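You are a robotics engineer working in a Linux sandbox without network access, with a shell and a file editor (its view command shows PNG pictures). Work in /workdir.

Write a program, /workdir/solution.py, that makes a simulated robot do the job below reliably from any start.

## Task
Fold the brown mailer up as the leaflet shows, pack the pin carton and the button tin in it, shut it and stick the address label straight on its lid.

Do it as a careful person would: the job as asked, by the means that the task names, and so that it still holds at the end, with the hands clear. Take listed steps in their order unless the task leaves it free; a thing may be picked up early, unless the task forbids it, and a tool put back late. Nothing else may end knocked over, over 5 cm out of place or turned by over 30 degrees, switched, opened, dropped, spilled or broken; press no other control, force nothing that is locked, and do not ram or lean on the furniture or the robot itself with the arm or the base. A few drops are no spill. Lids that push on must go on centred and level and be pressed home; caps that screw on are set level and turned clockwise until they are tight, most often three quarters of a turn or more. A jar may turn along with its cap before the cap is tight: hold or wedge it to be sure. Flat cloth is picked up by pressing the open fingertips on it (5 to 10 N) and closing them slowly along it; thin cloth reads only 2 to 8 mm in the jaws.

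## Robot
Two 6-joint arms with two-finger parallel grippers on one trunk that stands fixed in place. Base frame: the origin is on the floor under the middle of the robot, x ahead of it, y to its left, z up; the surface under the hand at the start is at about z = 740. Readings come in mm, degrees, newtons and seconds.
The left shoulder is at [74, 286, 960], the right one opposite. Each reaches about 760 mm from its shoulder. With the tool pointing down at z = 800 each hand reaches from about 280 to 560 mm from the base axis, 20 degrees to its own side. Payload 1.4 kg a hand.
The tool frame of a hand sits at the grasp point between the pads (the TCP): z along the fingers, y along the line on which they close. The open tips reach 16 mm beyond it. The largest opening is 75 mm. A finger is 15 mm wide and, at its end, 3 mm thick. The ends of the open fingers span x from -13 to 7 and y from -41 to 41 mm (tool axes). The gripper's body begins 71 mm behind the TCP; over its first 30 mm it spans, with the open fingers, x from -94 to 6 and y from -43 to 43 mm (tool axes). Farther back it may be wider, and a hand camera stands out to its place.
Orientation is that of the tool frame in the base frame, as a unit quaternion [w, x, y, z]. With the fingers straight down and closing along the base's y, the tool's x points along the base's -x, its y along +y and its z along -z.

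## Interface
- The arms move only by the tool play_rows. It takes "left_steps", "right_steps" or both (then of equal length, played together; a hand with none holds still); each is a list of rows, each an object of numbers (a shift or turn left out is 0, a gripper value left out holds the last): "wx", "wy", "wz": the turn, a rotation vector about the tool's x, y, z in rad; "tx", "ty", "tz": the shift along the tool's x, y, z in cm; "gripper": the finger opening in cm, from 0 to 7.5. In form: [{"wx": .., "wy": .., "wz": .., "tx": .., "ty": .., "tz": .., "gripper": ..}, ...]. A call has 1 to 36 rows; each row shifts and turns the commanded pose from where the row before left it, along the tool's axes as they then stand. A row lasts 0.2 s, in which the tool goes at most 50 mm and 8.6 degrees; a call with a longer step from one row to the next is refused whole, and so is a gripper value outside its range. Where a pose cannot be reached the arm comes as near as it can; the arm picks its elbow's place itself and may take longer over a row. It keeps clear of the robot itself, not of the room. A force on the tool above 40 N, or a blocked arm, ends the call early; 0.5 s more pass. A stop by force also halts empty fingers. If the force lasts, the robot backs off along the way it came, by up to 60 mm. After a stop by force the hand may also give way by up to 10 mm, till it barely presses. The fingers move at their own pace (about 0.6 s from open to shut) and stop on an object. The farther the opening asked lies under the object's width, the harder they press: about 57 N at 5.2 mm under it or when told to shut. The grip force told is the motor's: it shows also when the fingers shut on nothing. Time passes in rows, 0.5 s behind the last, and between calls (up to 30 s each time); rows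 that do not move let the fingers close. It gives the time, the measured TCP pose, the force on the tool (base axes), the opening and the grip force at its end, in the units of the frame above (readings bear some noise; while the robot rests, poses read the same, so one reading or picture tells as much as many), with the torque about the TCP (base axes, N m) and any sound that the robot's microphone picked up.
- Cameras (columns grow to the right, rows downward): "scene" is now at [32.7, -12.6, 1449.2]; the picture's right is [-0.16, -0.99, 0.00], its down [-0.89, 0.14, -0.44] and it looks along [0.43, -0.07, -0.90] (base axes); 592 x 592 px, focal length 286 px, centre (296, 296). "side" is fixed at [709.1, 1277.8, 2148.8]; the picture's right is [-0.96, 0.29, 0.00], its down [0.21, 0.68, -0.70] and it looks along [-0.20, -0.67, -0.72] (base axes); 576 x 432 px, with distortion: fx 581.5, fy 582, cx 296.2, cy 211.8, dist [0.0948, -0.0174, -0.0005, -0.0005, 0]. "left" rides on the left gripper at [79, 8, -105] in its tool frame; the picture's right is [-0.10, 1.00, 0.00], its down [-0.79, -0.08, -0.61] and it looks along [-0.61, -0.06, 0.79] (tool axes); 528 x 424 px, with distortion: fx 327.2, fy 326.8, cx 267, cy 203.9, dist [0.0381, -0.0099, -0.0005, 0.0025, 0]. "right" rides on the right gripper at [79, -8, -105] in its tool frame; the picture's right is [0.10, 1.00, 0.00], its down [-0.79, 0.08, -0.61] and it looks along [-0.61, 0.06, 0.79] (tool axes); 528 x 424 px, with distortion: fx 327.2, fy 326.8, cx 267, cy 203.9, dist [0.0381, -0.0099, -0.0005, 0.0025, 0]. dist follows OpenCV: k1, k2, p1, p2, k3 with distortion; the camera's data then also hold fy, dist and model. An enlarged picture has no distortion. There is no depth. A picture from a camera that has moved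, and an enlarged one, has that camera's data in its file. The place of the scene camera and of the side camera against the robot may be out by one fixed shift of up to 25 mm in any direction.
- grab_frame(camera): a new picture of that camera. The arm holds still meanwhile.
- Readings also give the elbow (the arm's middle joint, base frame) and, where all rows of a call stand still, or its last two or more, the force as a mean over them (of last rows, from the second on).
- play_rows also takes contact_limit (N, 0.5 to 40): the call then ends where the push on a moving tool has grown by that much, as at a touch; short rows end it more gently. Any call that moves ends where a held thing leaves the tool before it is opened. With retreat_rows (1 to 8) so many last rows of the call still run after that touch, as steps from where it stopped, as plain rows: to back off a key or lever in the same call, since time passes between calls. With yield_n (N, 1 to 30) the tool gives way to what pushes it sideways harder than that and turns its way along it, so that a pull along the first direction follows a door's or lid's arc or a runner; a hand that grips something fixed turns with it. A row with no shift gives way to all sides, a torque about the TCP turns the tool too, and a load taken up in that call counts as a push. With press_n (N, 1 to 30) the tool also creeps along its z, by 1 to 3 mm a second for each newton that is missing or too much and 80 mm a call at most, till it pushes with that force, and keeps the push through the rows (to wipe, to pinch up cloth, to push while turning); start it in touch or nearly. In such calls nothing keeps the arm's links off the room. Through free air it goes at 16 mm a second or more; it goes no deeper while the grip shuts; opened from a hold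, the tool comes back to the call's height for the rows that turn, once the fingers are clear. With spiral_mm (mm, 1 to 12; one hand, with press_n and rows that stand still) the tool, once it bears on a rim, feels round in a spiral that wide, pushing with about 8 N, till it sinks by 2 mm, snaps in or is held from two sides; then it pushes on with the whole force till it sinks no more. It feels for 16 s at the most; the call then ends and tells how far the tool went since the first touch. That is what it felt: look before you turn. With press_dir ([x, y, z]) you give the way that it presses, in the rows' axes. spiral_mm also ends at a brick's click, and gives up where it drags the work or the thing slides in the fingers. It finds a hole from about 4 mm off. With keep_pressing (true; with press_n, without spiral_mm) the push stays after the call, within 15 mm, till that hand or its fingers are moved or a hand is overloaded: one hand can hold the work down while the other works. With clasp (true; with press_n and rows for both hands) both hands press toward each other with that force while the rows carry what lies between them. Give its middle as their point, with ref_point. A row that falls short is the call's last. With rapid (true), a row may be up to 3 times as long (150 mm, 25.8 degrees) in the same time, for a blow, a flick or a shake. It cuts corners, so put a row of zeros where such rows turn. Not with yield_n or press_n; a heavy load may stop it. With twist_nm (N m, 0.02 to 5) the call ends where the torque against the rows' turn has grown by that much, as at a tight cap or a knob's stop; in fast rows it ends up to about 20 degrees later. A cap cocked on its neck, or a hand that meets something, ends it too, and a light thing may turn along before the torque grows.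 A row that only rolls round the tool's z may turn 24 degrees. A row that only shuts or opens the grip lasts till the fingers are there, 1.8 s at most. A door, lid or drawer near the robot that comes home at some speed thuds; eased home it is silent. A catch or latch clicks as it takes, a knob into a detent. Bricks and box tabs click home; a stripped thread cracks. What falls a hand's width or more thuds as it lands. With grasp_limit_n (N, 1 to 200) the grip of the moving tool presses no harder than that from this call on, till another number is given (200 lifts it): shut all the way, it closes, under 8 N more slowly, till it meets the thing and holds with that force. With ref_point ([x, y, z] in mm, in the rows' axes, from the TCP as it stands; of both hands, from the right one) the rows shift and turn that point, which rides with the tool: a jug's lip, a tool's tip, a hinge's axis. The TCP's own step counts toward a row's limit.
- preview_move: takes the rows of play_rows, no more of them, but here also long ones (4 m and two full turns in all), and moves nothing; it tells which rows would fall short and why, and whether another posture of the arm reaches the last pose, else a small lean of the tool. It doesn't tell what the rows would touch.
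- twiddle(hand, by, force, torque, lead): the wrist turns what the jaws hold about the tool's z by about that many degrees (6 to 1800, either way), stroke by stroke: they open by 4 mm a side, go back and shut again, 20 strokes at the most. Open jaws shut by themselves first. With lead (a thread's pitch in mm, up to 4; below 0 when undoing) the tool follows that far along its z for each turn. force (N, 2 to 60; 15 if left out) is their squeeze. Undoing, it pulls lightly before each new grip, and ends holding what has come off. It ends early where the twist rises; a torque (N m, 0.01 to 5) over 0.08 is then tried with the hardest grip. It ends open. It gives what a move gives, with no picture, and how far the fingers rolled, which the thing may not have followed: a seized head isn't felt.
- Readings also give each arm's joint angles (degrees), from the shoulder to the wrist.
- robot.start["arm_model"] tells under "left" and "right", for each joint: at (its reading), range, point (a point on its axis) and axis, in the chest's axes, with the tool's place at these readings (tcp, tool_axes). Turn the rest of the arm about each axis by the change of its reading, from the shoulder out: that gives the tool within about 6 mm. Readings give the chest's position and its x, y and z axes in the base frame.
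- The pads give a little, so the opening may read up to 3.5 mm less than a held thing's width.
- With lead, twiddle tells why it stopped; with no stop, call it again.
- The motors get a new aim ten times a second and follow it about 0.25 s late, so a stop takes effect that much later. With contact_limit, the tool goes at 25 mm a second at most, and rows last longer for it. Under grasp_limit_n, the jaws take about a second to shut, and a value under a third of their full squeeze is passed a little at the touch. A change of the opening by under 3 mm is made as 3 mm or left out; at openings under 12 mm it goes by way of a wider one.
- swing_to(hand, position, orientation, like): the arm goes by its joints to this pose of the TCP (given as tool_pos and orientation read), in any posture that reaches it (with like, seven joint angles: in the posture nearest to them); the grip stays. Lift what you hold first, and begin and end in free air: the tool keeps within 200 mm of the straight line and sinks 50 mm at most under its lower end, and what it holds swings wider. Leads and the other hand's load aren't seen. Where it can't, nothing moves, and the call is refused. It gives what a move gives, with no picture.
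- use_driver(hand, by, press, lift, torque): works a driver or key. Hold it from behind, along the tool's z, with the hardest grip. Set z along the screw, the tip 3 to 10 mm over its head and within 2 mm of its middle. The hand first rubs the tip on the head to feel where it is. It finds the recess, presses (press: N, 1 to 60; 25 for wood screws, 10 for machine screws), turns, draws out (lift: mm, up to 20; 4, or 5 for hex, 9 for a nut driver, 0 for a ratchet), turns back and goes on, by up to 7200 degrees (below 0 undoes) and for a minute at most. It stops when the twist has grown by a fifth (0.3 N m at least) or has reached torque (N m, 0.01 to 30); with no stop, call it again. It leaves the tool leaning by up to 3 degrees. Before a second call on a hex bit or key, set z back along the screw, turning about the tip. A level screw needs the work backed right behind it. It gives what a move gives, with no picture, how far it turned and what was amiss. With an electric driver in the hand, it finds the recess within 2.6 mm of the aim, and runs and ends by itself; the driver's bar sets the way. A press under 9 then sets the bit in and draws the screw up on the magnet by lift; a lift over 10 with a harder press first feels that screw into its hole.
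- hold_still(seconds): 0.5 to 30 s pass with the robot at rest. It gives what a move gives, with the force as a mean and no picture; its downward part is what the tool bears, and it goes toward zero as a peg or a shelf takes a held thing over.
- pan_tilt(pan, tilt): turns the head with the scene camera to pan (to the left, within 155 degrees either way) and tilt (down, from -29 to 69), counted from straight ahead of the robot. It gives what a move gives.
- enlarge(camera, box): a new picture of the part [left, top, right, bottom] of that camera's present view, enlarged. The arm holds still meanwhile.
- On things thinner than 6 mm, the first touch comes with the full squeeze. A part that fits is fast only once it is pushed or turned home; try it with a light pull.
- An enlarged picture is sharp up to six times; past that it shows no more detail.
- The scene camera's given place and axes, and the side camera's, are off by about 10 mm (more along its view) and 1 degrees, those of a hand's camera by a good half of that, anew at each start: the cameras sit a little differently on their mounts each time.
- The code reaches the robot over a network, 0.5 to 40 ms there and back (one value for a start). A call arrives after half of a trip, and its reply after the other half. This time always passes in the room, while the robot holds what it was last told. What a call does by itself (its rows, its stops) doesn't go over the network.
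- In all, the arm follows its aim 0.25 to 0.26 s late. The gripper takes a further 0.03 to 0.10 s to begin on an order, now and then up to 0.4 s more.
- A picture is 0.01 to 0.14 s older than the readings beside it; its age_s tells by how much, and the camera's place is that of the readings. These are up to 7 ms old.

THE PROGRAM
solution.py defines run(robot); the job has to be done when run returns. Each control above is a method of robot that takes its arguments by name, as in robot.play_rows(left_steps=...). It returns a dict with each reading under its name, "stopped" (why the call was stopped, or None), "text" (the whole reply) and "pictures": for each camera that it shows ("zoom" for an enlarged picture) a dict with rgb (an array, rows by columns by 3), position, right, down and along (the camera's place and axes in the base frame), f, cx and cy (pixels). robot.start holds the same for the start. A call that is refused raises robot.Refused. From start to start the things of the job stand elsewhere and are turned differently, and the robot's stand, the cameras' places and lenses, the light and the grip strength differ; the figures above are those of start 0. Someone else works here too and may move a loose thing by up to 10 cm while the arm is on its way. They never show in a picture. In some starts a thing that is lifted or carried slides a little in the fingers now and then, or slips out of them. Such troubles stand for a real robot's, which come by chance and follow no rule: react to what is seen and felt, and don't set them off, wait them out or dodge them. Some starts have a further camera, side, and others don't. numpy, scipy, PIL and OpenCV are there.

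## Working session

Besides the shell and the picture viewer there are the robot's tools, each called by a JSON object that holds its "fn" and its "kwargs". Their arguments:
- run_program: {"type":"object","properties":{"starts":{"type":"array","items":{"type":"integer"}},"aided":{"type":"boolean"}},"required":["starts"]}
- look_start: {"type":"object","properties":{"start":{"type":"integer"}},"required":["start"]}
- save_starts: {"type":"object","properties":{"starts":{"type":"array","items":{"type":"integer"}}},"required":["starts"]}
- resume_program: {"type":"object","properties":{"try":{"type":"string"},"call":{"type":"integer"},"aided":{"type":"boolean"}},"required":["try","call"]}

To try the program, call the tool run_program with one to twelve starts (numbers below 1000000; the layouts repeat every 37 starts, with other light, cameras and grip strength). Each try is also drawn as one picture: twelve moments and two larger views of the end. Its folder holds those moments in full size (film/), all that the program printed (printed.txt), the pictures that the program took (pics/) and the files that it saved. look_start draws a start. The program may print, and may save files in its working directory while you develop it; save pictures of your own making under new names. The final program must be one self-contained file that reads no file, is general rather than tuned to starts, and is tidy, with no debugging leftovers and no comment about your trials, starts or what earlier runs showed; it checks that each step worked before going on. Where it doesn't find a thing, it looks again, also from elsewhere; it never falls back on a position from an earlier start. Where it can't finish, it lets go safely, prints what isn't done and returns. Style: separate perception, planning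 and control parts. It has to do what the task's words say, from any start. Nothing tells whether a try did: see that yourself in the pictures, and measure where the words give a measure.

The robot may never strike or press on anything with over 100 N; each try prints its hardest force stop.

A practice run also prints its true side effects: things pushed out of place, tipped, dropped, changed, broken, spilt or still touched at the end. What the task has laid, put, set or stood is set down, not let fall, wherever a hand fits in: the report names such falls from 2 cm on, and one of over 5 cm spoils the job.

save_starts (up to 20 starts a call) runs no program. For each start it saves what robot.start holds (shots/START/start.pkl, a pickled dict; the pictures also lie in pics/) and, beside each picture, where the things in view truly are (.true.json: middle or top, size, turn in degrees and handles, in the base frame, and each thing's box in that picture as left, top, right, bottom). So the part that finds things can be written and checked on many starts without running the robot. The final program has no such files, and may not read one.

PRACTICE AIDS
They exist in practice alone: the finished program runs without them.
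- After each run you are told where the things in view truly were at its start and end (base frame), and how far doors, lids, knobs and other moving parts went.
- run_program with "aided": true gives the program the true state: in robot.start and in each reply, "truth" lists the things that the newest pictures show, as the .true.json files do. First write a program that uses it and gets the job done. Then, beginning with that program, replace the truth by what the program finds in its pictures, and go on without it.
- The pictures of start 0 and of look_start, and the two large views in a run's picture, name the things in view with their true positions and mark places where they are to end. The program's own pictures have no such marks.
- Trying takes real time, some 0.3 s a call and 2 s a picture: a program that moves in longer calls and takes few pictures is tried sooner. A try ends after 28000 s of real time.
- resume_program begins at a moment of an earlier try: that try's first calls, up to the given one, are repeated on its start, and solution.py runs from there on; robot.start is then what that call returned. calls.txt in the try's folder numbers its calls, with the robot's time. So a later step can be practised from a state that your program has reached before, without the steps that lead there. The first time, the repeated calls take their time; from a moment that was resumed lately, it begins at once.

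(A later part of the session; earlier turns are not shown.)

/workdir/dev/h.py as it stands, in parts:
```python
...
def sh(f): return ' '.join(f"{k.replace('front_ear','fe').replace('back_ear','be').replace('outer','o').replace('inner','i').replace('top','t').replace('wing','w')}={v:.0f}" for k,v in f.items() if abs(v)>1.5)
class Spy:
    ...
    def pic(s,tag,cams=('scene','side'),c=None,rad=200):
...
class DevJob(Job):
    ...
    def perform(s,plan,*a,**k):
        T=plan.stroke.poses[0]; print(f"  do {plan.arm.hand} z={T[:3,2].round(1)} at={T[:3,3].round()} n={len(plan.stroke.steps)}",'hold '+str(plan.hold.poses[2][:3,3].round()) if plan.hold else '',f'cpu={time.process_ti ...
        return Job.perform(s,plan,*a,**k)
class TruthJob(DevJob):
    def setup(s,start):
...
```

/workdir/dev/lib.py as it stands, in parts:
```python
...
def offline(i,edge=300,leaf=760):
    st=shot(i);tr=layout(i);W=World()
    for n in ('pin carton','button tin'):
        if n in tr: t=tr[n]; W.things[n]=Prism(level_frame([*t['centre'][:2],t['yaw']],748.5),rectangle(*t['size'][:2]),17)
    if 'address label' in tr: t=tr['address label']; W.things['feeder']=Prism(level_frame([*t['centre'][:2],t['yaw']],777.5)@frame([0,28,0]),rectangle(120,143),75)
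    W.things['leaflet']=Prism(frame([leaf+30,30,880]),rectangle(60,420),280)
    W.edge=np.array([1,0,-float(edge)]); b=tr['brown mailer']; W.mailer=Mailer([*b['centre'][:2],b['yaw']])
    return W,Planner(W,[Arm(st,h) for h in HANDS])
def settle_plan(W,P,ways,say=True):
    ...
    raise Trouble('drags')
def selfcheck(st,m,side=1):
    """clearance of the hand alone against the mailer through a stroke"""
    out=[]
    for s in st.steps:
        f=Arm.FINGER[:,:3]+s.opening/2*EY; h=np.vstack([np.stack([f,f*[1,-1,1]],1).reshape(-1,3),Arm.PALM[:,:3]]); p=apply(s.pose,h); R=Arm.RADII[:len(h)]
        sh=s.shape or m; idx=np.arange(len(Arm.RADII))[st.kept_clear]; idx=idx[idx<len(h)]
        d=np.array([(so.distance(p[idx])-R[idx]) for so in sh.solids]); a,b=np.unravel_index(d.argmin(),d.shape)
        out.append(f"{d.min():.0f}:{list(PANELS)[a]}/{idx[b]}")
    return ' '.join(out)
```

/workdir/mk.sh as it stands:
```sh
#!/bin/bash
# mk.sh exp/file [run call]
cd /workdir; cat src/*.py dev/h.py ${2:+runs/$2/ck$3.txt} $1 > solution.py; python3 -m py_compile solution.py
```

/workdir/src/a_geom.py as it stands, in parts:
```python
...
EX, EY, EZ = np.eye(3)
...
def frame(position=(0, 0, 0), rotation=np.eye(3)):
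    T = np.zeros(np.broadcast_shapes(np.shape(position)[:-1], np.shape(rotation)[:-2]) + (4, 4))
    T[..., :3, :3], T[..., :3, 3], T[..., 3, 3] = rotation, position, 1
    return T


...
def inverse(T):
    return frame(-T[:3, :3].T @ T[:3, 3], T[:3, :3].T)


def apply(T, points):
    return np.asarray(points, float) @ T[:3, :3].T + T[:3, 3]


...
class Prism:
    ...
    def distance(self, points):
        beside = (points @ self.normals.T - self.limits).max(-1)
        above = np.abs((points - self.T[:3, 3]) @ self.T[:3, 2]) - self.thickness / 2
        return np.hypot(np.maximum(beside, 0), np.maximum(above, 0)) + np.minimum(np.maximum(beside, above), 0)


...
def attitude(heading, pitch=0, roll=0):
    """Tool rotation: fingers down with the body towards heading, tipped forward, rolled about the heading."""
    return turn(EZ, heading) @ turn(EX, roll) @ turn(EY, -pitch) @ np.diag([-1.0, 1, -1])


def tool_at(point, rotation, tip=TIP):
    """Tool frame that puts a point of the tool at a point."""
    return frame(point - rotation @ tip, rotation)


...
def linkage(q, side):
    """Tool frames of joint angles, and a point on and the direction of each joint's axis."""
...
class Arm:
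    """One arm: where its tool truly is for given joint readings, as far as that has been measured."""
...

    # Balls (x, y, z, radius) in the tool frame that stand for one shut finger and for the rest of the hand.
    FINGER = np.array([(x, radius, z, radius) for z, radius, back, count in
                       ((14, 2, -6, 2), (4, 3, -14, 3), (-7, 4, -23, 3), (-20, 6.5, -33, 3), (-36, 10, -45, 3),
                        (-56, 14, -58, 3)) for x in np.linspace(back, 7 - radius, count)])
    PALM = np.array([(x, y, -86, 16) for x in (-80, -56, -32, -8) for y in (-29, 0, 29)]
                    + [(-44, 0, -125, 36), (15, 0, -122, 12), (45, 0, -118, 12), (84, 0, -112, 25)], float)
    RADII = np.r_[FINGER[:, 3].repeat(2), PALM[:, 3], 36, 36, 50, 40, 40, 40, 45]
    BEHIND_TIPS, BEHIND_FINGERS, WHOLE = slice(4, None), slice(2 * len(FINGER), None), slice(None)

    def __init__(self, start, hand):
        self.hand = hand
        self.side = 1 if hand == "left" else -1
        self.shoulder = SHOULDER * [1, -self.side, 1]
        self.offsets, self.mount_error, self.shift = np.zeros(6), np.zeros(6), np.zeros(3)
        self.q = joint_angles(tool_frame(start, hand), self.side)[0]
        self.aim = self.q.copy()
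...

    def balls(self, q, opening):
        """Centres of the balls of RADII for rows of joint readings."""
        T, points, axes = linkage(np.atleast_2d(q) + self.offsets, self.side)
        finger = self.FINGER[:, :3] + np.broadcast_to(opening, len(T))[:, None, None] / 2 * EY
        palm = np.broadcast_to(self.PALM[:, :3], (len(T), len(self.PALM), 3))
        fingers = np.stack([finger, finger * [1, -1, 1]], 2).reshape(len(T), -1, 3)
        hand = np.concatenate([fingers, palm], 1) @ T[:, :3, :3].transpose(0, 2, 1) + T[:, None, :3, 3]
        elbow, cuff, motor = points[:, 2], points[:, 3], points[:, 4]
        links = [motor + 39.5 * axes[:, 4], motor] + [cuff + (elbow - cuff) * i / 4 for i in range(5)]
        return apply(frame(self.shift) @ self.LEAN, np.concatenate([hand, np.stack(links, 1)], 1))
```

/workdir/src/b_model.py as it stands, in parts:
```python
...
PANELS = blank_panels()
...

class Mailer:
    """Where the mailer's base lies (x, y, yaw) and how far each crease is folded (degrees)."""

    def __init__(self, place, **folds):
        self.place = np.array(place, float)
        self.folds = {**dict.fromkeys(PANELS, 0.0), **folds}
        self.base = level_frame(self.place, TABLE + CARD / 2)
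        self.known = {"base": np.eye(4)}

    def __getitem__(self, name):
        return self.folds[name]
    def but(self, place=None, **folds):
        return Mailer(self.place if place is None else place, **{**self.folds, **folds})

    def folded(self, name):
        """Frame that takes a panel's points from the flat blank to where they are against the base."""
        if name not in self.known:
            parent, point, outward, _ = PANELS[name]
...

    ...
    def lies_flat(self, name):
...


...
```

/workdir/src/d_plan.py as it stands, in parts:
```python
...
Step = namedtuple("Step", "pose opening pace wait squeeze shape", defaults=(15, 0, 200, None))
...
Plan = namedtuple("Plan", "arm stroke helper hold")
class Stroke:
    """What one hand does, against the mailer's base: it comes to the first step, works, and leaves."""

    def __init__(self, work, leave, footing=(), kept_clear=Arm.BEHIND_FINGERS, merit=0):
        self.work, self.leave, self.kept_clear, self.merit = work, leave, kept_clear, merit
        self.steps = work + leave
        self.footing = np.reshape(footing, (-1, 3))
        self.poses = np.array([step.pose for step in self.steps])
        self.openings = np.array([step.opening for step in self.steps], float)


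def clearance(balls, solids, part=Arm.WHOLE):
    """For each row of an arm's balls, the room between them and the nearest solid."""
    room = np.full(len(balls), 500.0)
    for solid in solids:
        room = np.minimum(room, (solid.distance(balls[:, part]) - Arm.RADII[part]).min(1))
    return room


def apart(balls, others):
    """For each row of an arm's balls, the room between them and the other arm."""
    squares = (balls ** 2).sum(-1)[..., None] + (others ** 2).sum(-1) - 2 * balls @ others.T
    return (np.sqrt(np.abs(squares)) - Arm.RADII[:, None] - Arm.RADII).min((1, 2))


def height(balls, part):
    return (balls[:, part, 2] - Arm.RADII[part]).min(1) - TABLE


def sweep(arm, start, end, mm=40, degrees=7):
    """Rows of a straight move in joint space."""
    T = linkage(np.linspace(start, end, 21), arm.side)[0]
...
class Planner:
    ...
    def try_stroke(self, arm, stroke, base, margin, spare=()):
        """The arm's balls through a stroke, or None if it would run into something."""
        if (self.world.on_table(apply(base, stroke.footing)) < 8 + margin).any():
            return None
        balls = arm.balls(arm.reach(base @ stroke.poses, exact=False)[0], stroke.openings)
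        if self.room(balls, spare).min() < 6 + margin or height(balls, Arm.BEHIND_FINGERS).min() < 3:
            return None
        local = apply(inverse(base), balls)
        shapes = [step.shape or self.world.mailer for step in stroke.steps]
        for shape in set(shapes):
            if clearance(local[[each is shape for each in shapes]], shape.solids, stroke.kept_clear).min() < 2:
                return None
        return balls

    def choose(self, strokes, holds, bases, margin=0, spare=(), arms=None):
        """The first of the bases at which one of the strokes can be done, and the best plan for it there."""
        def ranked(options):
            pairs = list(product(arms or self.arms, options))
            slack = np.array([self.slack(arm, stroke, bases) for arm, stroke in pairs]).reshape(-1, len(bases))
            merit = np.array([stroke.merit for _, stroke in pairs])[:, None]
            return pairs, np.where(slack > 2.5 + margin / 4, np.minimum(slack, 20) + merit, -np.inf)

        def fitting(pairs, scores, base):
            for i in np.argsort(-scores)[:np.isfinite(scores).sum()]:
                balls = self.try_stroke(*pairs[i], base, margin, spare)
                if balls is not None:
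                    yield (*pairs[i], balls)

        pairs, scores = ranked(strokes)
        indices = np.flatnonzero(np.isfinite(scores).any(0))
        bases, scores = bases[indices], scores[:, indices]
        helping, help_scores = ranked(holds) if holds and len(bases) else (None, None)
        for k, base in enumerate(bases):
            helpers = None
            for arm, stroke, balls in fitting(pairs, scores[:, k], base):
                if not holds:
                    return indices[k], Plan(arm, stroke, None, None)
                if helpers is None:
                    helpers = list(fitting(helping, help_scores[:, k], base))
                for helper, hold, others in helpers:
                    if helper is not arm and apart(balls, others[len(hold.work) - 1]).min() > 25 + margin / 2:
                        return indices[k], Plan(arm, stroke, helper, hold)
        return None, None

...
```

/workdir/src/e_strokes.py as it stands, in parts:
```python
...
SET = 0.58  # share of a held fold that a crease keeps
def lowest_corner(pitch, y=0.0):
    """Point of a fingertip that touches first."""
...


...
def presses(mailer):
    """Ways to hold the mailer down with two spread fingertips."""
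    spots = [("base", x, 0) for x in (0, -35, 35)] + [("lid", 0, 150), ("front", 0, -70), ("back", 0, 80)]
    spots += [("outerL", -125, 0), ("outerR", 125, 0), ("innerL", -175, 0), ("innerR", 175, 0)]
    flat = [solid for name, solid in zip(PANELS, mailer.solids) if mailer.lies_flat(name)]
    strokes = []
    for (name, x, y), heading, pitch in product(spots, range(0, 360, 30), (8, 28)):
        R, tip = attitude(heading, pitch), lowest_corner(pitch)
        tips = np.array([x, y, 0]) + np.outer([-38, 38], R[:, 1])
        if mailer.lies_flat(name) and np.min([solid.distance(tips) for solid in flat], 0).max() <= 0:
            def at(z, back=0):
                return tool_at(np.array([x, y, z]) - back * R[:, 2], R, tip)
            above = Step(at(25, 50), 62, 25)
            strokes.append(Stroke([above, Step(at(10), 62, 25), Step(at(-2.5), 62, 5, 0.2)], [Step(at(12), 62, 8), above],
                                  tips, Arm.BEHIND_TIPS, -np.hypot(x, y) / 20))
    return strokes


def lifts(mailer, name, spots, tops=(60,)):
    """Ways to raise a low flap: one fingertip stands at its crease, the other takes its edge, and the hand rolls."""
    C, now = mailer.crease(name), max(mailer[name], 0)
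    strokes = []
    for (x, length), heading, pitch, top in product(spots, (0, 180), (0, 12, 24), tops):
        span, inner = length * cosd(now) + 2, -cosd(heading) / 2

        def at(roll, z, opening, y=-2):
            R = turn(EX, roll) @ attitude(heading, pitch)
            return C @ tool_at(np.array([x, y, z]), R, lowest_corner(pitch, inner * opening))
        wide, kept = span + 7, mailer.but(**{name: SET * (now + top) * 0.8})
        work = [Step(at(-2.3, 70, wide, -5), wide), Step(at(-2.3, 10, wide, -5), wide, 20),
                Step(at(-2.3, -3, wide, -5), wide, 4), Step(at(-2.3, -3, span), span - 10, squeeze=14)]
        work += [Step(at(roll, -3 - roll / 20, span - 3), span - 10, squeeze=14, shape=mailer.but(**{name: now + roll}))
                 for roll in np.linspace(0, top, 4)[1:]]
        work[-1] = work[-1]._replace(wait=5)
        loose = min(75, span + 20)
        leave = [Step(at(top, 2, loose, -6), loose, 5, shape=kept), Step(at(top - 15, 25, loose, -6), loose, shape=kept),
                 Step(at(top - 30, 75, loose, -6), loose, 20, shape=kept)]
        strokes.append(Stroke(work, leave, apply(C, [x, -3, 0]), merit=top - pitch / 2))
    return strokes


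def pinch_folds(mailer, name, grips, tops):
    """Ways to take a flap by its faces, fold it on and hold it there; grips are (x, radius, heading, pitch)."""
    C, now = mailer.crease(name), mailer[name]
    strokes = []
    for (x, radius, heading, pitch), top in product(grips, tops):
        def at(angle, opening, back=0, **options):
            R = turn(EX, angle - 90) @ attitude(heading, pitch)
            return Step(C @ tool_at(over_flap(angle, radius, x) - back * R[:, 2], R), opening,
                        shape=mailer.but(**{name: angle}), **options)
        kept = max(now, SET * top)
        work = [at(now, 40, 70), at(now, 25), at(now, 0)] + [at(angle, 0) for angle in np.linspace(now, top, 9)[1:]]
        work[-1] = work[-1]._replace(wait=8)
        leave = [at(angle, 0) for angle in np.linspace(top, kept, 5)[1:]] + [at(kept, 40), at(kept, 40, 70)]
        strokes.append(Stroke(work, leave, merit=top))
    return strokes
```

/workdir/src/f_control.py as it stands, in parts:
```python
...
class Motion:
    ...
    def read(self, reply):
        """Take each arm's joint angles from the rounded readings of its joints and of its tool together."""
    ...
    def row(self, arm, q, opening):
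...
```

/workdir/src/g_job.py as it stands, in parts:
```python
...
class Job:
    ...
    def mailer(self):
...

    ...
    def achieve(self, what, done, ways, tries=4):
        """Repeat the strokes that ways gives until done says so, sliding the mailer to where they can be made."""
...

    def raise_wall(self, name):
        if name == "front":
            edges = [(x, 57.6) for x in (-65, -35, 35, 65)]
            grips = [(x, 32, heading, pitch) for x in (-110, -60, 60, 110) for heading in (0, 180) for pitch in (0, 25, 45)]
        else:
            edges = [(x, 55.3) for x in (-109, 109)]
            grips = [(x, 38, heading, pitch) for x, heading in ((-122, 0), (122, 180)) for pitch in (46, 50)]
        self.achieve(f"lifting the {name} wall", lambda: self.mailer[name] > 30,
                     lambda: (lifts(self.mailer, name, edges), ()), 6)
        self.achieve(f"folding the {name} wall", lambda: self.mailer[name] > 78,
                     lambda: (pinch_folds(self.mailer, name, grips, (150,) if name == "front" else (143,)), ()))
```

```bash
cd /workdir && python3 - <<'E'
import re
p='src/d_plan.py'; s=open(p).read()
s=s.replace('''footing=(), kept_clear=Arm.BEHIND_FINGERS, merit=0):
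        self.work, self.leave, self.kept_clear, self.merit = work, leave, kept_clear, merit''','''footing=(), touches=(), merit=0):
        self.work, self.leave, self.touches, self.merit = work, leave, touches, merit''')
s=s.replace('''        self.openings = np.array([step.opening for step in self.steps], float)
''','''        self.openings = np.array([step.opening for step in self.steps], float)

    def room(self, balls, mailer):
        """Least room between an arm's balls at each step and those panels that they are not to touch."""
        shapes, least = [step.shape or mailer for step in self.steps], 500
        for shape in set(shapes):
            rows = balls[[each is shape for each in shapes]]
            spared = [solid for name, solid in zip(PANELS, shape.solids)
                      if name not in self.touches and not shape.lies_flat(name)]
            least = min(least, clearance(rows, shape.solids, Arm.BEHIND_FINGERS).min(), clearance(rows, spared).min())
        return least


def roomy(strokes, mailer):
    """Those strokes in which the hand keeps clear of the mailer; more room is a merit."""
    kept = []
    for stroke in strokes:
        room = stroke.room(Arm.hand_balls(stroke.poses, stroke.openings), mailer)
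        if room >= 2:
            stroke.merit += 2 * min(room, 12)
            kept.append(stroke)
    return kept
''')
s=s.replace("(solid.distance(balls[:, part]) - Arm.RADII[part]).min(1))","(solid.distance(balls[:, part]) - Arm.RADII[:balls.shape[1]][part]).min(1))")
a=s.index("        local = apply(inverse(base), balls)"); b=s.index("    def choose")
s=s[:a]+"        return balls if stroke.room(apply(inverse(base), balls), self.world.mailer) >= 1 else None\n\n"+s[b:]
open(p,'w').write(s)
p='src/a_geom.py'; s=open(p).read()
a=s.index("    def balls(self")
s=s[:a]+'''    @classmethod
    def hand_balls(cls, T, opening):
        finger = cls.FINGER[:, :3] + np.broadcast_to(opening, len(T))[:, None, None] / 2 * EY
        palm = np.broadcast_to(cls.PALM[:, :3], (len(T), len(cls.PALM), 3))
        fingers = np.stack([finger, finger * [1, -1, 1]], 2).reshape(len(T), -1, 3)
        return np.concatenate([fingers, palm], 1) @ T[:, :3, :3].transpose(0, 2, 1) + T[:, None, :3, 3]

    def balls(self, q, opening):
        """Centres of the balls of RADII for rows of joint readings."""
        T, points, axes = linkage(np.atleast_2d(q) + self.offsets, self.side)
        elbow, cuff, motor = points[:, 2], points[:, 3], points[:, 4]
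        links = [motor + 39.5 * axes[:, 4], motor] + [cuff + (elbow - cuff) * i / 4 for i in range(5)]
        balls = np.concatenate([self.hand_balls(T, opening), np.stack(links, 1)], 1)
        return apply(frame(self.shift) @ self.LEAN, balls)
'''
s=s.replace("BEHIND_TIPS, BEHIND_FINGERS, WHOLE = slice(4, None), slice(2 * len(FINGER), None), slice(None)","BEHIND_FINGERS, WHOLE = slice(2 * len(FINGER), None), slice(None)")
open(p,'w').write(s)
p='src/e_strokes.py'; s=open(p).read()
s=s.replace('''(0, -35, 35)]''','''(0, -30, 30, -50, 50)]''').replace("range(0, 360, 30), (8, 28)","range(0, 360, 30), (8, 22, 35)")
s=s.replace("tips, Arm.BEHIND_TIPS, -np.hypot(x, y) / 20))\n    return strokes","tips, (), -np.hypot(x, y) / 20))\n    return roomy(strokes, mailer)")
s=s.replace("apply(C, [x, -3, 0]), merit=top - pitch / 2))\n    return strokes","apply(C, [x, -3, 0]), hanging_on(name), top - pitch / 2))\n    return roomy(strokes, mailer)")
s=s.replace("Stroke(work, leave, merit=top))\n    return strokes","Stroke(work, leave, (), hanging_on(name), top))\n    return roomy(strokes, mailer)")
s+='''

def ear_pushes(mailer, name, top):
    """Ways to sweep an ear of a standing wall inward with the shut fingers."""
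    _, point, outward, _ = PANELS[name]
    side, end, now = outward[0], np.sign(point[1]), mailer[name]
    angles = np.linspace(now, top, 7)
    shapes = [mailer.but(**{name: angle}) for angle in angles]
    kept = mailer.but(**{name: max(now, SET * top)})
    strokes = []
    for slant, pitch in product(range(-60, 61, 15), (25, 40, 54)):
        R = attitude(90 + side * (90 - slant), pitch)

        def at(shape, off, rise=0, radius=40, **options):
            spot = apply(shape.folded(name), [point[0] + side * radius, end * 84, -off])
            return Step(tool_at(spot + rise * (EZ - R[:, 2]) / 2, R), 0, **{"shape": shape, **options})
        work = [at(mailer, 26, 70), at(mailer, 26)]
        work += [at(shape, 5, radius=radius) for shape, radius in zip(shapes, np.linspace(40, 34, 7))]
        work[-1] = work[-1]._replace(wait=6)
        strokes.append(Stroke(work, [at(kept, 12), at(kept, 14, 70)], (), [name]))
    return roomy(strokes, mailer)


def roll_overs(mailer, letter):
    """Ways to scoop a side up, roll its inner wall over the ears, and squeeze that home against the outer wall."""
    side, names = 1 if letter == "R" else -1, [name + letter for name in ("outer", "top", "inner")]
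    # The leading fingertip's x and z, the hand's roll and opening, and how the three creases then stand.
    way = [(190, 3, 40, 0, (5, 3, 20)), (180, 35, 40, 0, (20, 8, 24)), (150, 68, 40, 20, (40, 16, 30)),
           (110, 82, 40, 50, (60, 24, 36)), (80, 78, 40, 52, (75, 33, 42)), (58, 63, 35, 48, (88, 42, 48)),
           (62, 42, 12, 36, (90, 60, 66)), (75, 28, 2, 22, (90, 80, 82)), (85, 20, 0, 10, (90, 90, 90))]
    shapes = [mailer.but(**dict(zip(names, row[-1]))) for row in way]
    total = sum(mailer[name] for name in names)
    inner = mailer.folded(names[2])
    entry = [apply(inner, [side * x, 0, -14]) * [side, 1, 1] for x in (232, 190)]
    strokes = []
    for pitch in (26, 34, 42):
        def at(x, z, roll, opening, shape, **options):
            R = attitude(90, pitch, side * roll)
            tip = lowest_corner(pitch, side * opening / 2)
            return Step(tool_at(np.array([side * x, -4, z]), R, tip), opening, shape=shape, **options)
        work = [at(entry[0][0] + 10, entry[0][2] + 50, 40, 0, mailer)]
        work += [at(x, max(z, 4), 40, 0, mailer, pace=10) for x, _, z in entry]
        work += [at(*row[:4], shape, pace=8) for row, shape in zip(way, shapes) if sum(row[-1]) > total + 20]
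        work.append(work[-1]._replace(opening=0, wait=1.5))
        leave = [at(75, 22, 0, 30, shapes[-1]), at(75, 110, 0, 30, shapes[-1])]
        strokes.append(Stroke(work, leave, (), names + ["front_ear" + letter, "back_ear" + letter]))
    return roomy(strokes, mailer)
'''
open(p,'w').write(s)
p='src/b_model.py'; s=open(p).read()
s=s.replace('''

class Mailer:''','''

def hanging_on(name):
    """A panel and all that turn with it."""
    return [name] + [each for child in PANELS if PANELS[child][0] == name for each in hanging_on(child)]


class Mailer:''')
open(p,'w').write(s)
s=open('dev/lib.py').read()
s=s[:s.index('def selfcheck')]+'''def selfcheck(st,m):
    out=[]
    for s,p in zip(st.steps,Arm.hand_balls(st.poses,st.openings)):
        R=Arm.RADII[:len(p)]; sh=s.shape or m
        d=np.array([(so.distance(p)-R)+np.where((np.arange(len(p))<34)&(n in st.touches or sh.lies_flat(n)),999,0) for n,so in zip(PANELS,sh.solids)]); a,b=np.unravel_index(d.argmin(),d.shape)
        out.append(f"{d.min():.0f}:{list(PANELS)[a]}/{b}")
    return ' '.join(out)
'''
open('dev/lib.py','w').write(s)
E
cat > /tmp/a.py <<'E'
exec(open('/workdir/dev/lib.py').read())
W,P=offline(28,285)
fg=[(x, 32, heading, pitch) for x in (-110, -60, 60, 110) for heading in (0, 180) for pitch in (0, 25, 45)]
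bg=[(x, 38, heading, pitch) for x, heading in ((-122, 0), (122, 180)) for pitch in (46, 50, 54)]
seq=[(lambda m:(lifts(m,'front',[(x, 57.6) for x in (-65, -35, 35, 65)]),()),dict(front=34)),
 (lambda m:(lifts(m,'back',[(x, 55.3) for x in (-109, 109)]),()),dict(back=34)),(lambda m:(pinch_folds(m,'front',fg,(150,)),()),dict(front=87)),(lambda m:(pinch_folds(m,'back',bg,(143,)),()),dict(back=83))]
for e in ('back_earR','front_earR','back_earL','front_earL'): seq.append((lambda m,e=e:(ear_pushes(m,e,135),presses(m)),{e:78}))
for l in 'RL':
    seq.append((lambda m,l=l:(lifts(m,'inner'+l,[(0,57.1)],(25,32,40)),()),{'inner'+l:16}))
    seq.append((lambda m,l=l:(roll_overs(m,l),presses(m)),{'inner'+l:90,'top'+l:90,'outer'+l:90,'back_ear'+l:90,'front_ear'+l:90}))
for w,f in seq:
    print(f,[len(x) for x in w(W.mailer)])
    try: p=settle_plan(W,P,w)
    except Exception as e: print('FAIL',e)
    W.mailer=W.mailer.but(**f)
E
time python3 /tmp/a.py
```

```text
{'front': 34} [24, 0]
   drag left [ 403.   -1. -108.] of [ 403.   -1. -108.] 1.9
 ok right [-0.4  0.  -0.9] [ 65.6 -83.   85.9] [ 403.   -1. -108.]   0.1
{'back': 34} [12, 0]
 ok right [ 0. -0. -1.] [109.   81.8  84.7] [ 403.   -1. -108.]   0.1
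{'front': 87} [20, 0]
   drag left [ 423.  -21. -138.] of [ 423.  -21. -138.] 2.9
 ok right [-0.4  0.8 -0.5] [ -23.7 -145.1   61.5] [ 423.  -21. -138.]   0.4
{'back': 83} [6, 0]
   drag left [ 483.  -21. -158.] of [ 483.  -21. -158.] 1.4
 ok right [-0.7 -0.6 -0.4] [183.9 135.   54.7] [ 483.  -21. -158.]   0.1
{'back_earR': 78} [1, 88]
 ok right [-0.8  0.2 -0.6] [169.8  72.8  91.6] [ 483.  -21. -158.] hold [-30.   -3.9  14.3] 0.5
{'front_earR': 78} [18, 81]
 ok right [-0.4 -0.2 -0.9] [148.6 -70.8 109.8] [ 483.  -21. -158.] hold [-50.   -3.9  14.3] 0.5
{'back_earL': 78} [1, 79]
   drag left [ 443.  -21. -108.] of [ 443.  -21. -108.] 1.6
 ok left [ 0.8  0.2 -0.6] [-169.8   72.8   91.6] [ 443.  -21. -108.] hold [30.   0.  14.8] 0.5
{'front_earL': 78} [18, 72]
 ok left [ 0.4  0.  -0.9] [-151.5  -81.5  109.8] [ 443.  -21. -108.] hold [175.    0.   14.8] 0.5
{'innerR': 16} [0, 0]
FAIL there is no room on the table for the next fold
{'innerR': 90, 'topR': 90, 'outerR': 90, 'back_earR': 90, 'front_earR': 90} [3, 45]
 ok right [-0.6  0.4 -0.7] [254.1  -5.2  70.1] [ 443.  -21. -108.] hold [-178.3   -1.9   14.3] 0.4
{'innerL': 16} [0, 0]
FAIL there is no room on the table for the next fold
{'innerL': 90, 'topL': 90, 'outerL': 90, 'back_earL': 90, 'front_earL': 90} [3, 14]
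FAIL there is no room on the table for the next fold
real	1m54.789s
user	1m53.570s
sys	0m1.276s
```

```bash
cd /workdir && cat > /tmp/b.py <<'E'
exec(open('/workdir/dev/lib.py').read())
W,P=offline(28,285)
roomy=lambda s,m:s
m=W.mailer.but(front=87,back=83)
for s in ear_pushes(m,'back_earR',135)[8::3]: print(s.poses[0][:3,2],selfcheck(s,m))
m=m.but(**{a+'_ear'+b:78 for a in ('front','back') for b in 'LR'})
for s in lifts(m,'innerR',[(0,57.1)],(25,)): print(selfcheck(s,m))
m=m.but(innerR=90,topR=90,outerR=90,front_earR=90,back_earR=90,innerL=16)
for s in roll_overs(m,'L'): print(selfcheck(s,m))
E
time python3 /tmp/b.py
```

```text
[-0.7 -0.4 -0.6] 35:wingR/4 14:wingR/22 5:wingR/23 -4:wingR/29 -5:wingR/29 -10:wingR/37 -17:wingR/37 -15:wingR/37 -18:wingR/46 -9:wingR/37 17:wingR/25
[-0.8 -0.2 -0.6] 32:wingR/4 11:wingR/22 5:wingR/23 1:wingR/23 2:wingR/29 2:wingR/37 -8:wingR/37 -12:wingR/40 -17:wingR/37 4:wingR/37 26:wingR/23
[-0.8  0.  -0.6] 28:wingR/4 8:wingR/22 6:wingR/23 5:wingR/23 9:wingR/29 11:wingR/34 7:wingR/37 1:wingR/37 -8:wingR/40 15:wingR/34 37:wingR/23
[-0.8  0.2 -0.6] 24:wingR/4 4:wingR/28 7:wingR/23 9:wingR/23 16:wingR/29 19:wingR/34 20:wingR/34 15:wingR/37 8:wingR/37 23:wingR/34 47:wingR/5
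[-0.7  0.4 -0.6] 20:wingR/4 1:wingR/28 8:wingR/23 13:wingR/23 21:wingR/23 22:innerR/49 17:innerR/49 15:innerR/49 14:innerR/49 23:innerR/49 53:wingR/1
[-0.6  0.6 -0.6] 15:wingR/4 -2:wingR/22 9:wingR/23 17:wingR/23 21:innerR/49 27:innerR/49 27:front_earR/32 25:front/32 17:front_earR/49 30:innerR/49 58:wingR/1
[-0.4  0.7 -0.6] 11:wingR/4 -6:wingR/22 10:wingR/23 20:wingR/23 29:front/45 25:front_earR/32 20:front/32 21:front/32 20:front_earR/49 23:front_earR/32 51:front/14
51:wingR/49 36:wingR/49 33:back_earR/33 36:wingR/49 11:wingR/49 -5:wingR/49 -12:wingR/49 -13:wingR/49 12:wingR/49 56:back_earR/3
40:wingR/49 36:back_earR/27 33:back_earR/33 40:back_earR/33 23:wingR/48 4:wingR/48 -10:wingR/48 -8:wingR/48 24:wingR/49 47:wingR/49
40:wingR/33 32:wingR/43 32:wingR/43 31:wingR/43 23:wingR/43 5:wingR/47 -9:wingR/47 -7:wingR/47 25:wingR/43 41:wingR/33
2:wingR/28 8:wingR/28 15:wingR/28 15:wingR/39 -2:wingR/39 -8:wingR/46 -11:wingR/46 -10:wingR/46 -8:wingR/28 4:wingR/28
14:wingR/28 8:wingR/28 13:wingR/28 14:wingR/36 -9:wingR/36 -13:wingR/36 -14:wingR/36 -13:wingR/36 -5:wingR/36 19:wingR/28
34:wingR/28 23:wingR/28 25:wingR/28 27:wingR/36 14:wingR/36 13:wingR/36 4:front_earR/32 1:front_earR/32 20:wingR/36 37:wingR/22
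106:innerL/49 64:innerL/49 59:innerL/44 52:innerL/44 60:innerL/43 42:wingL/23 37:wingL/29 31:wingL/35 28:tuck/34 27:wingL/35 26:lid/34 26:lid/34 26:lid/34 41:tuck/34
90:innerL/49 71:innerL/49 54:innerL/44 47:innerL/44 54:innerL/43 53:wingL/23 50:wingL/23 42:front/20 32:front/26 26:front/27 22:front/27 22:front/27 23:front/27 54:tuck/29
90:innerL/49 70:innerL/48 47:innerL/44 40:innerL/44 47:innerL/43 53:front/15 50:front/15 38:front/20 24:front/32 19:front/27 14:front/32 14:front/32 16:front/27 61:lid/1
real	0m0.643s
user	0m0.743s
sys	0m0.046s
```

```bash
cd /workdir && python3 - <<'E'
p='src/e_strokes.py'; s=open(p).read()
s=s.replace("product(spots, (0, 180), (0, 12, 24), tops)","product(spots, (0, 180), (0, 12, 24, 32), tops)")
s=s.replace('''    for slant, pitch in product(range(-60, 61, 15), (25, 40, 54)):
        R = attitude(90 + side * (90 - slant), pitch)

        def at(shape, off, rise=0, radius=40, **options):
''','''    for slant, swing, pitch in product(range(-60, 61, 15), (0, 30, 60), (25, 40, 54)):
        def at(shape, off, rise=0, radius=40, **options):
            R = attitude(90 + side * (90 - slant - swing * shape[name] / 135), pitch)
''')
s=s.replace("[at(kept, 12), at(kept, 14, 70)], (), [name]))","[at(kept, 12), at(kept, 14, 70)], (), [name], -swing / 10))")
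s=s.replace('''    return roomy(strokes, mailer)


def lifts''','''    for (letter, x), heading, pitch in product((("L", -89.9), ("R", 89.9)), (90, -90), (0, 15, 30, 42)):
        if mailer["inner" + letter] + mailer["top" + letter] > 170:
            R = attitude(heading, pitch)
            above, on = (tool_at(np.array([x, -10, 34]) - back * R[:, 2], R) for back in (85, 0))
            strokes.append(Stroke([Step(above, 36), Step(on, 36), Step(on, 0, squeeze=25)],
                                  [Step(on, 36), Step(above, 36)], (), side_panels(letter), 10))
    return roomy(strokes, mailer)


def lifts''')
s=s.replace('''names + ["front_ear" + letter, "back_ear" + letter]''','side_panels(letter)')
open(p,'w').write(s)
p='src/b_model.py'; s=open(p).read()
s=s.replace('''

class Mailer:''','''

def side_panels(letter):
    return [name + letter for name in ("outer", "top", "inner", "front_ear", "back_ear")]


class Mailer:''')
open(p,'w').write(s)
p='src/g_job.py'; s=open(p).read()
s=s[:s.index("    def raise_wall")]+'''    def raise_walls(self):
        edges = {"front": [(x, 57.6) for x in (-65, -35, 35, 65)], "back": [(-109, 55.3), (109, 55.3)]}
        grips = {"front": list(product((-110, -60, 60, 110), [32], (0, 180), (0, 25, 45))),
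                 "back": [(x, 38, heading, pitch) for x, heading in ((-122, 0), (122, 180)) for pitch in (46, 50, 54)]}
        for name in ("front", "back"):
            self.achieve(f"lifting the {name} wall", lambda: self.mailer[name] > 28,
                         lambda: (lifts(self.mailer, name, edges[name]), ()), 6)
        for name, top in (("front", 150), ("back", 145)):
            self.achieve(f"folding the {name} wall", lambda: self.mailer[name] > 78,
                         lambda: (pinch_folds(self.mailer, name, grips[name], (top,)), ()))

    def turn_ears(self):
        for name in ("back_earR", "front_earR", "back_earL", "front_earL"):
            self.achieve("turning an ear in", lambda: self.mailer[name] > 68,
                         lambda: (ear_pushes(self.mailer, name, 138), presses(self.mailer)))

    def close_side(self, letter):
        def total():
            return sum(self.mailer[name + letter] for name in ("outer", "top", "inner"))
        edges = [(x, 57.1) for x in (-42, 0, 42)]
        self.achieve("lifting a side", lambda: total() > 11,
                     lambda: (lifts(self.mailer, "inner" + letter, edges, (22, 27, 32, 37)), ()), 6)
        self.achieve("rolling a side over", lambda: total() > 258,
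                     lambda: (roll_overs(self.mailer, letter), presses(self.mailer)))
'''
open(p,'w').write(s)
E
cat > exp/t1.py <<'E'
JOB=TruthJob
def main(j,spy):
    j.setup(28)
    j.raise_walls(); spy.pic('walls')
    j.turn_ears(); spy.pic('ears')
E
./mk.sh exp/t1.py
```

```text
(no output)
```

{"fn": "run_program", "kwargs": {"starts": [28], "aided": true}}

```text
start 28: the program ran to its end; ended at 176 s after 96 calls; force stops 0; side effects: none; picture: runs/026_start28/film.png
truly, at the start (base frame, mm): brown mailer middle [403.0, -1.0, 741.0], turned -98.0 degrees; pin carton middle [676.0, 223.0, 748.0], turned -140.0 degrees; brown mailer inside top [406.0, -2.0, 743.0], turned -98.0 degrees; button tin middle [388.0, 336.0, 748.0], turned 18.0 degrees; address label middle [608.0, -337.0, 815.0], turned -78.0 degrees; brown mailer right front ear middle [307.0, -103.0, 741.0], turned to -0.0 degrees (shut 90.0, open 0.0); brown mailer left front ear middle [337.0, 122.0, 741.0], turned to -0.0 degrees (shut 90.0, open 0.0); brown mailer right outer wall middle [386.0, -123.0, 741.0], turned to -0.0 degrees (shut 90.0, open 0.0); brown mailer left wall top middle [423.0, 152.0, 741.0], turned to 0.0 degrees (shut 90.0, open 0.0); brown mailer left inner wall middle [427.0, 184.0, 741.0], turned to 0.0 degrees (shut 90.0, open 0.0); brown mailer left outer wall middle [419.0, 120.0, 741.0], turned to -0.0 degrees (shut 90.0, open 0.0); brown mailer right wall top middle [382.0, -155.0, 741.0], turned to 0.0 degrees (shut 90.0, open 0.0); brown mailer front wall middle [321.0, 10.0, 741.0], turned to -0.0 degrees (shut 90.0, open 0.0); brown mailer right inner wall middle [378.0, -186.0, 741.0], turned to 0.0 degrees (shut 90.0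, open 0.0); brown mailer right back ear middle [468.0, -125.0, 741.0], turned to 0.0 degrees (shut 90.0, open 0.0); brown mailer left back ear middle [498.0, 101.0, 741.0], turned to 0.0 degrees (shut 90.0, open 0.0)
truly, at the end (base frame, mm): brown mailer middle [400.0, 13.0, 742.0], turned -100.0 degrees; pin carton middle [676.0, 223.0, 748.0], turned -140.0 degrees; brown mailer inside top [404.0, 12.0, 743.0], turned -100.0 degrees; button tin middle [388.0, 336.0, 748.0], turned 18.0 degrees; address label middle [608.0, -337.0, 815.0], turned -78.0 degrees; brown mailer front wall middle [318.0, 27.0, 742.0], turned to 0.1 degrees (shut 90.0, open 0.0); brown mailer right front ear middle [300.0, -85.0, 742.0], turned to 0.0 degrees (shut 90.0, open 0.0); brown mailer right outer wall middle [379.0, -108.0, 742.0], turned to 0.0 degrees (shut 90.0, open 0.0); brown mailer right wall top middle [373.0, -140.0, 742.0], turned to -0.0 degrees (shut 90.0, open 0.0); brown mailer left front ear middle [339.0, 139.0, 742.0], turned to 0.0 degrees (shut 90.0, open 0.0); brown mailer right inner wall middle [368.0, -171.0, 742.0], turned to 0.0 degrees (shut 90.0, open 0.0); brown mailer back wall middle [482.0, -1.0, 742.0], turned to -0.0 degrees (shut 90.0, open 0.0); brown mailer right back ear middle [461.0, -113.0, 742.0], turned to 0.0 degrees (shut 90.0, open 0.0); brown mailer left outer wall middle [421.0, 134.0, 742.0], turned to 0.0 degrees (shut 90.0, open 0.0); brown mailer left wall top middle [426.0, 165.0, 742.0], turned to 0.0 degrees (shut 90.0, open 0.0); brown mailer left back ear middle [500.0, 111.0, 742.0], turned to 0.0 degrees (shut 90.0, open 0.0)
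truly, parts that move: brown mailer right front ear turns from 90 (shut) to 0 (open) degrees: -0 at the start, -0 to -0 on the way, 0 at the end; brown mailer left front ear turns from 90 (shut) to 0 (open) degrees: -0 at the start, -0 to -0 on the way, 0 at the end; brown mailer right outer wall turns from 90 (shut) to 0 (open) degrees: -0 at the start, -0 to -0 on the way, 0 at the end; brown mailer left wall top turns from 90 (shut) to 0 (open) degrees: 0 at the start, 0 to 0 on the way, 0 at the end; brown mailer left inner wall turns from 90 (shut) to 0 (open) degrees: 0 at the start, 0 to 0 on the way, -0 at the end; brown mailer left outer wall turns from 90 (shut) to 0 (open) degrees: -0 at the start, -0 to -0 on the way, 0 at the end; brown mailer right wall top turns from 90 (shut) to 0 (open) degrees: 0 at the start, 0 to 0 on the way, -0 at the end; brown mailer front wall turns from 90 (shut) to 0 (open) degrees: -0 at the start, -0 to 1.2 on the way, 0.1 at the end
  do left z=[ 0.1  0.  -1. ] at=[-3.  0. 91.] n=6  cpu=2
#8 t=16 [403.  -1. -98.] 
  do left z=[ 0.1  0.  -1. ] at=[-3.  0. 91.] n=6  cpu=4
#15 t=26 [403.  -1. -98.] 
  do left z=[ 0.1  0.  -1. ] at=[-3.  0. 91.] n=6  cpu=6
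#22 t=36 [402.  -1. -98.] 
  do left z=[ 0.1  0.  -1. ] at=[-3.  0. 91.] n=6  cpu=8
#29 t=46 [398.  -2. -98.] 
  do left z=[ 0.1  0.  -1. ] at=[-3.  0. 91.] n=6  cpu=10
#35 t=55 [392.  -3. -97.] 
  do left z=[ 0.1  0.  -1. ] at=[-3.  0. 91.] n=6  cpu=12
#42 t=64 [387.  -3. -97.] 
  do right z=[-0.5  0.  -0.8] at=[ 38. -83.  86.] n=10  cpu=12
#51 t=88 [390.  -3. -98.] 
  do right z=[-0.5  0.  -0.8] at=[ 38. -83.  86.] n=10  cpu=13
#60 t=105 [392.  -1. -98.] 
  do right z=[-0.5  0.  -0.8] at=[ 38. -83.  86.] n=10  cpu=13
#69 t=123 [394.   0. -98.] 
  do right z=[-0.5  0.  -0.8] at=[ 38. -83.  86.] n=10  cpu=13
#78 t=141 [397.   2. -99.] 
  do right z=[-0.5  0.  -0.8] at=[ 38. -83.  86.] n=10  cpu=13
#87 t=159 [ 397.    7. -100.] 
  do right z=[-0.5  0.  -0.8] at=[ 38. -83.  86.] n=10  cpu=14
#96 t=176 [ 400.   13. -100.] 
k (most recent call last):
  File "solution.py", line 1066, in run
    try: main(job,spy)
         ~~~~^^^^^^^^^
  File "solution.py", line 1073, in main
    j.raise_walls(); spy.pic('walls')
    ~~~~~~~~~~~~~^^
  File "solution.py", line 957, in raise_walls
    self.achieve(f"lifting the {name} wall", lambda: self.mailer[name] > 28,
    ~~~~~~~~~~~~^^^^^^^^^^^^^^^^^^^^^^^^^^^^^^^^^^^^^^^^^^^^^^^^^^^^^^^^^^^^
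                 lambda: (lifts(self.mailer, name, edges[name]), ()), 6)
                 ^^^^^^^^^^^^^^^^^^^^^^^^^^^^^^^^^^^^^^^^^^^^^^^^^^^^^^^
  File "solution.py", line 939, in achieve
    raise Trouble(what + " did not work")
<run_path>.Trouble: lifting the front wall did not work

real 149 cpu 14
```

```bash
cd /workdir && cat > exp/t1.py <<'E'
JOB=TruthJob; VERBOSE=True
def main(j,spy):
    j.setup(28)
    for a in j.arms:
        for pitch in (8,30):
            R=attitude(90+a.side*-20,pitch); tip=lowest_corner(pitch)
            st=Stroke([Step(tool_at(np.array([0,0,z]),R,tip),62,15 if z>8 else 3) for z in (70,10,5,2,0,-2,-4,-6,-8)],[Step(tool_at(np.array([0,0,70]),R,tip),62)])
            j.perform(Plan(a,st,None,None))
E
./mk.sh exp/t1.py; grep -n "CAL" -A6 old/exp/h.py | head -40; grep -n "LEAN\|def pose" -A2 old/src/a_geom.py | head -40
```

```text
4:CAL={1:([0.07,-0.01,0.36,3.23,0.05,-3.15,-0.43,0.37,0.23,6.5,1.9,3.8,26.9,-3.3,-2.],[0.01,-0.08,0.41,-1.35,-0.31,3.97,0.36,-0.06,0.21,-3.8,6.7,-0.1,9.3,-6.3,-0.1]),
5-9:([-0.15,0.01,-0.08,-1.3,-0.35,-0.18,0.01,0.24,0.24,-1.8,-2.9,-1.9,8.,-1.4,-0.5],[-0.79,-0.17,0.67,-0.85,-2.54,0.03,-0.2,-0.32,-0.17,-3.2,0.5,8.5,13.6,-4.9,-0.6]),
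6-28:([0.46,0.14,-0.11,-2.08,-0.43,1.72,0.28,-0.09,-0.14,0.1,-2.5,1.3,7.5,4.9,0.8],[-0.04,-0.21,0.01,1.6,0.8,-2.35,-0.62,0.2,-0.08,5.2,-1.,-1.2,19.,2.5,-3.8])}
7-NM={'front wall':'front','back wall':'back','lid':'lid','tuck flap':'tuck'}
8-for a,b in (('left','L'),('right','R')):
9-    NM.update({a+' outer wall':'outer'+b,a+' wall top':'top'+b,a+' inner wall':'inner'+b,a+' back ear':'back_ear'+b,a+' front ear':'front_ear'+b,a+' lid wing':'wing'+b})
10-TIP=np.array([6.5,0,16.])
--
14:        for a,c in zip((s.L,s.R),CAL[start]):
15-            a.offsets=np.radians(c[:6]); a.mount_error=np.r_[np.radians(c[6:9]),c[9:12]]; a.shift=np.array(c[12:]); a.LEAN=small_frame(np.radians([-.12,-.8,-.12,0,0,0]))
16-        if state:
17-            for a,v in zip((s.L,s.R),state):
18-                v=np.array(v);a.aim=v[:6];s.mo.bias[a.hand]=v[6:12];s.mo.lead[a.hand]=v[12:18];s.mo.command[a.hand]=small_frame(v[18:])
19-        s.truth(robot.start)
20-    def truth(s,r=None):
```

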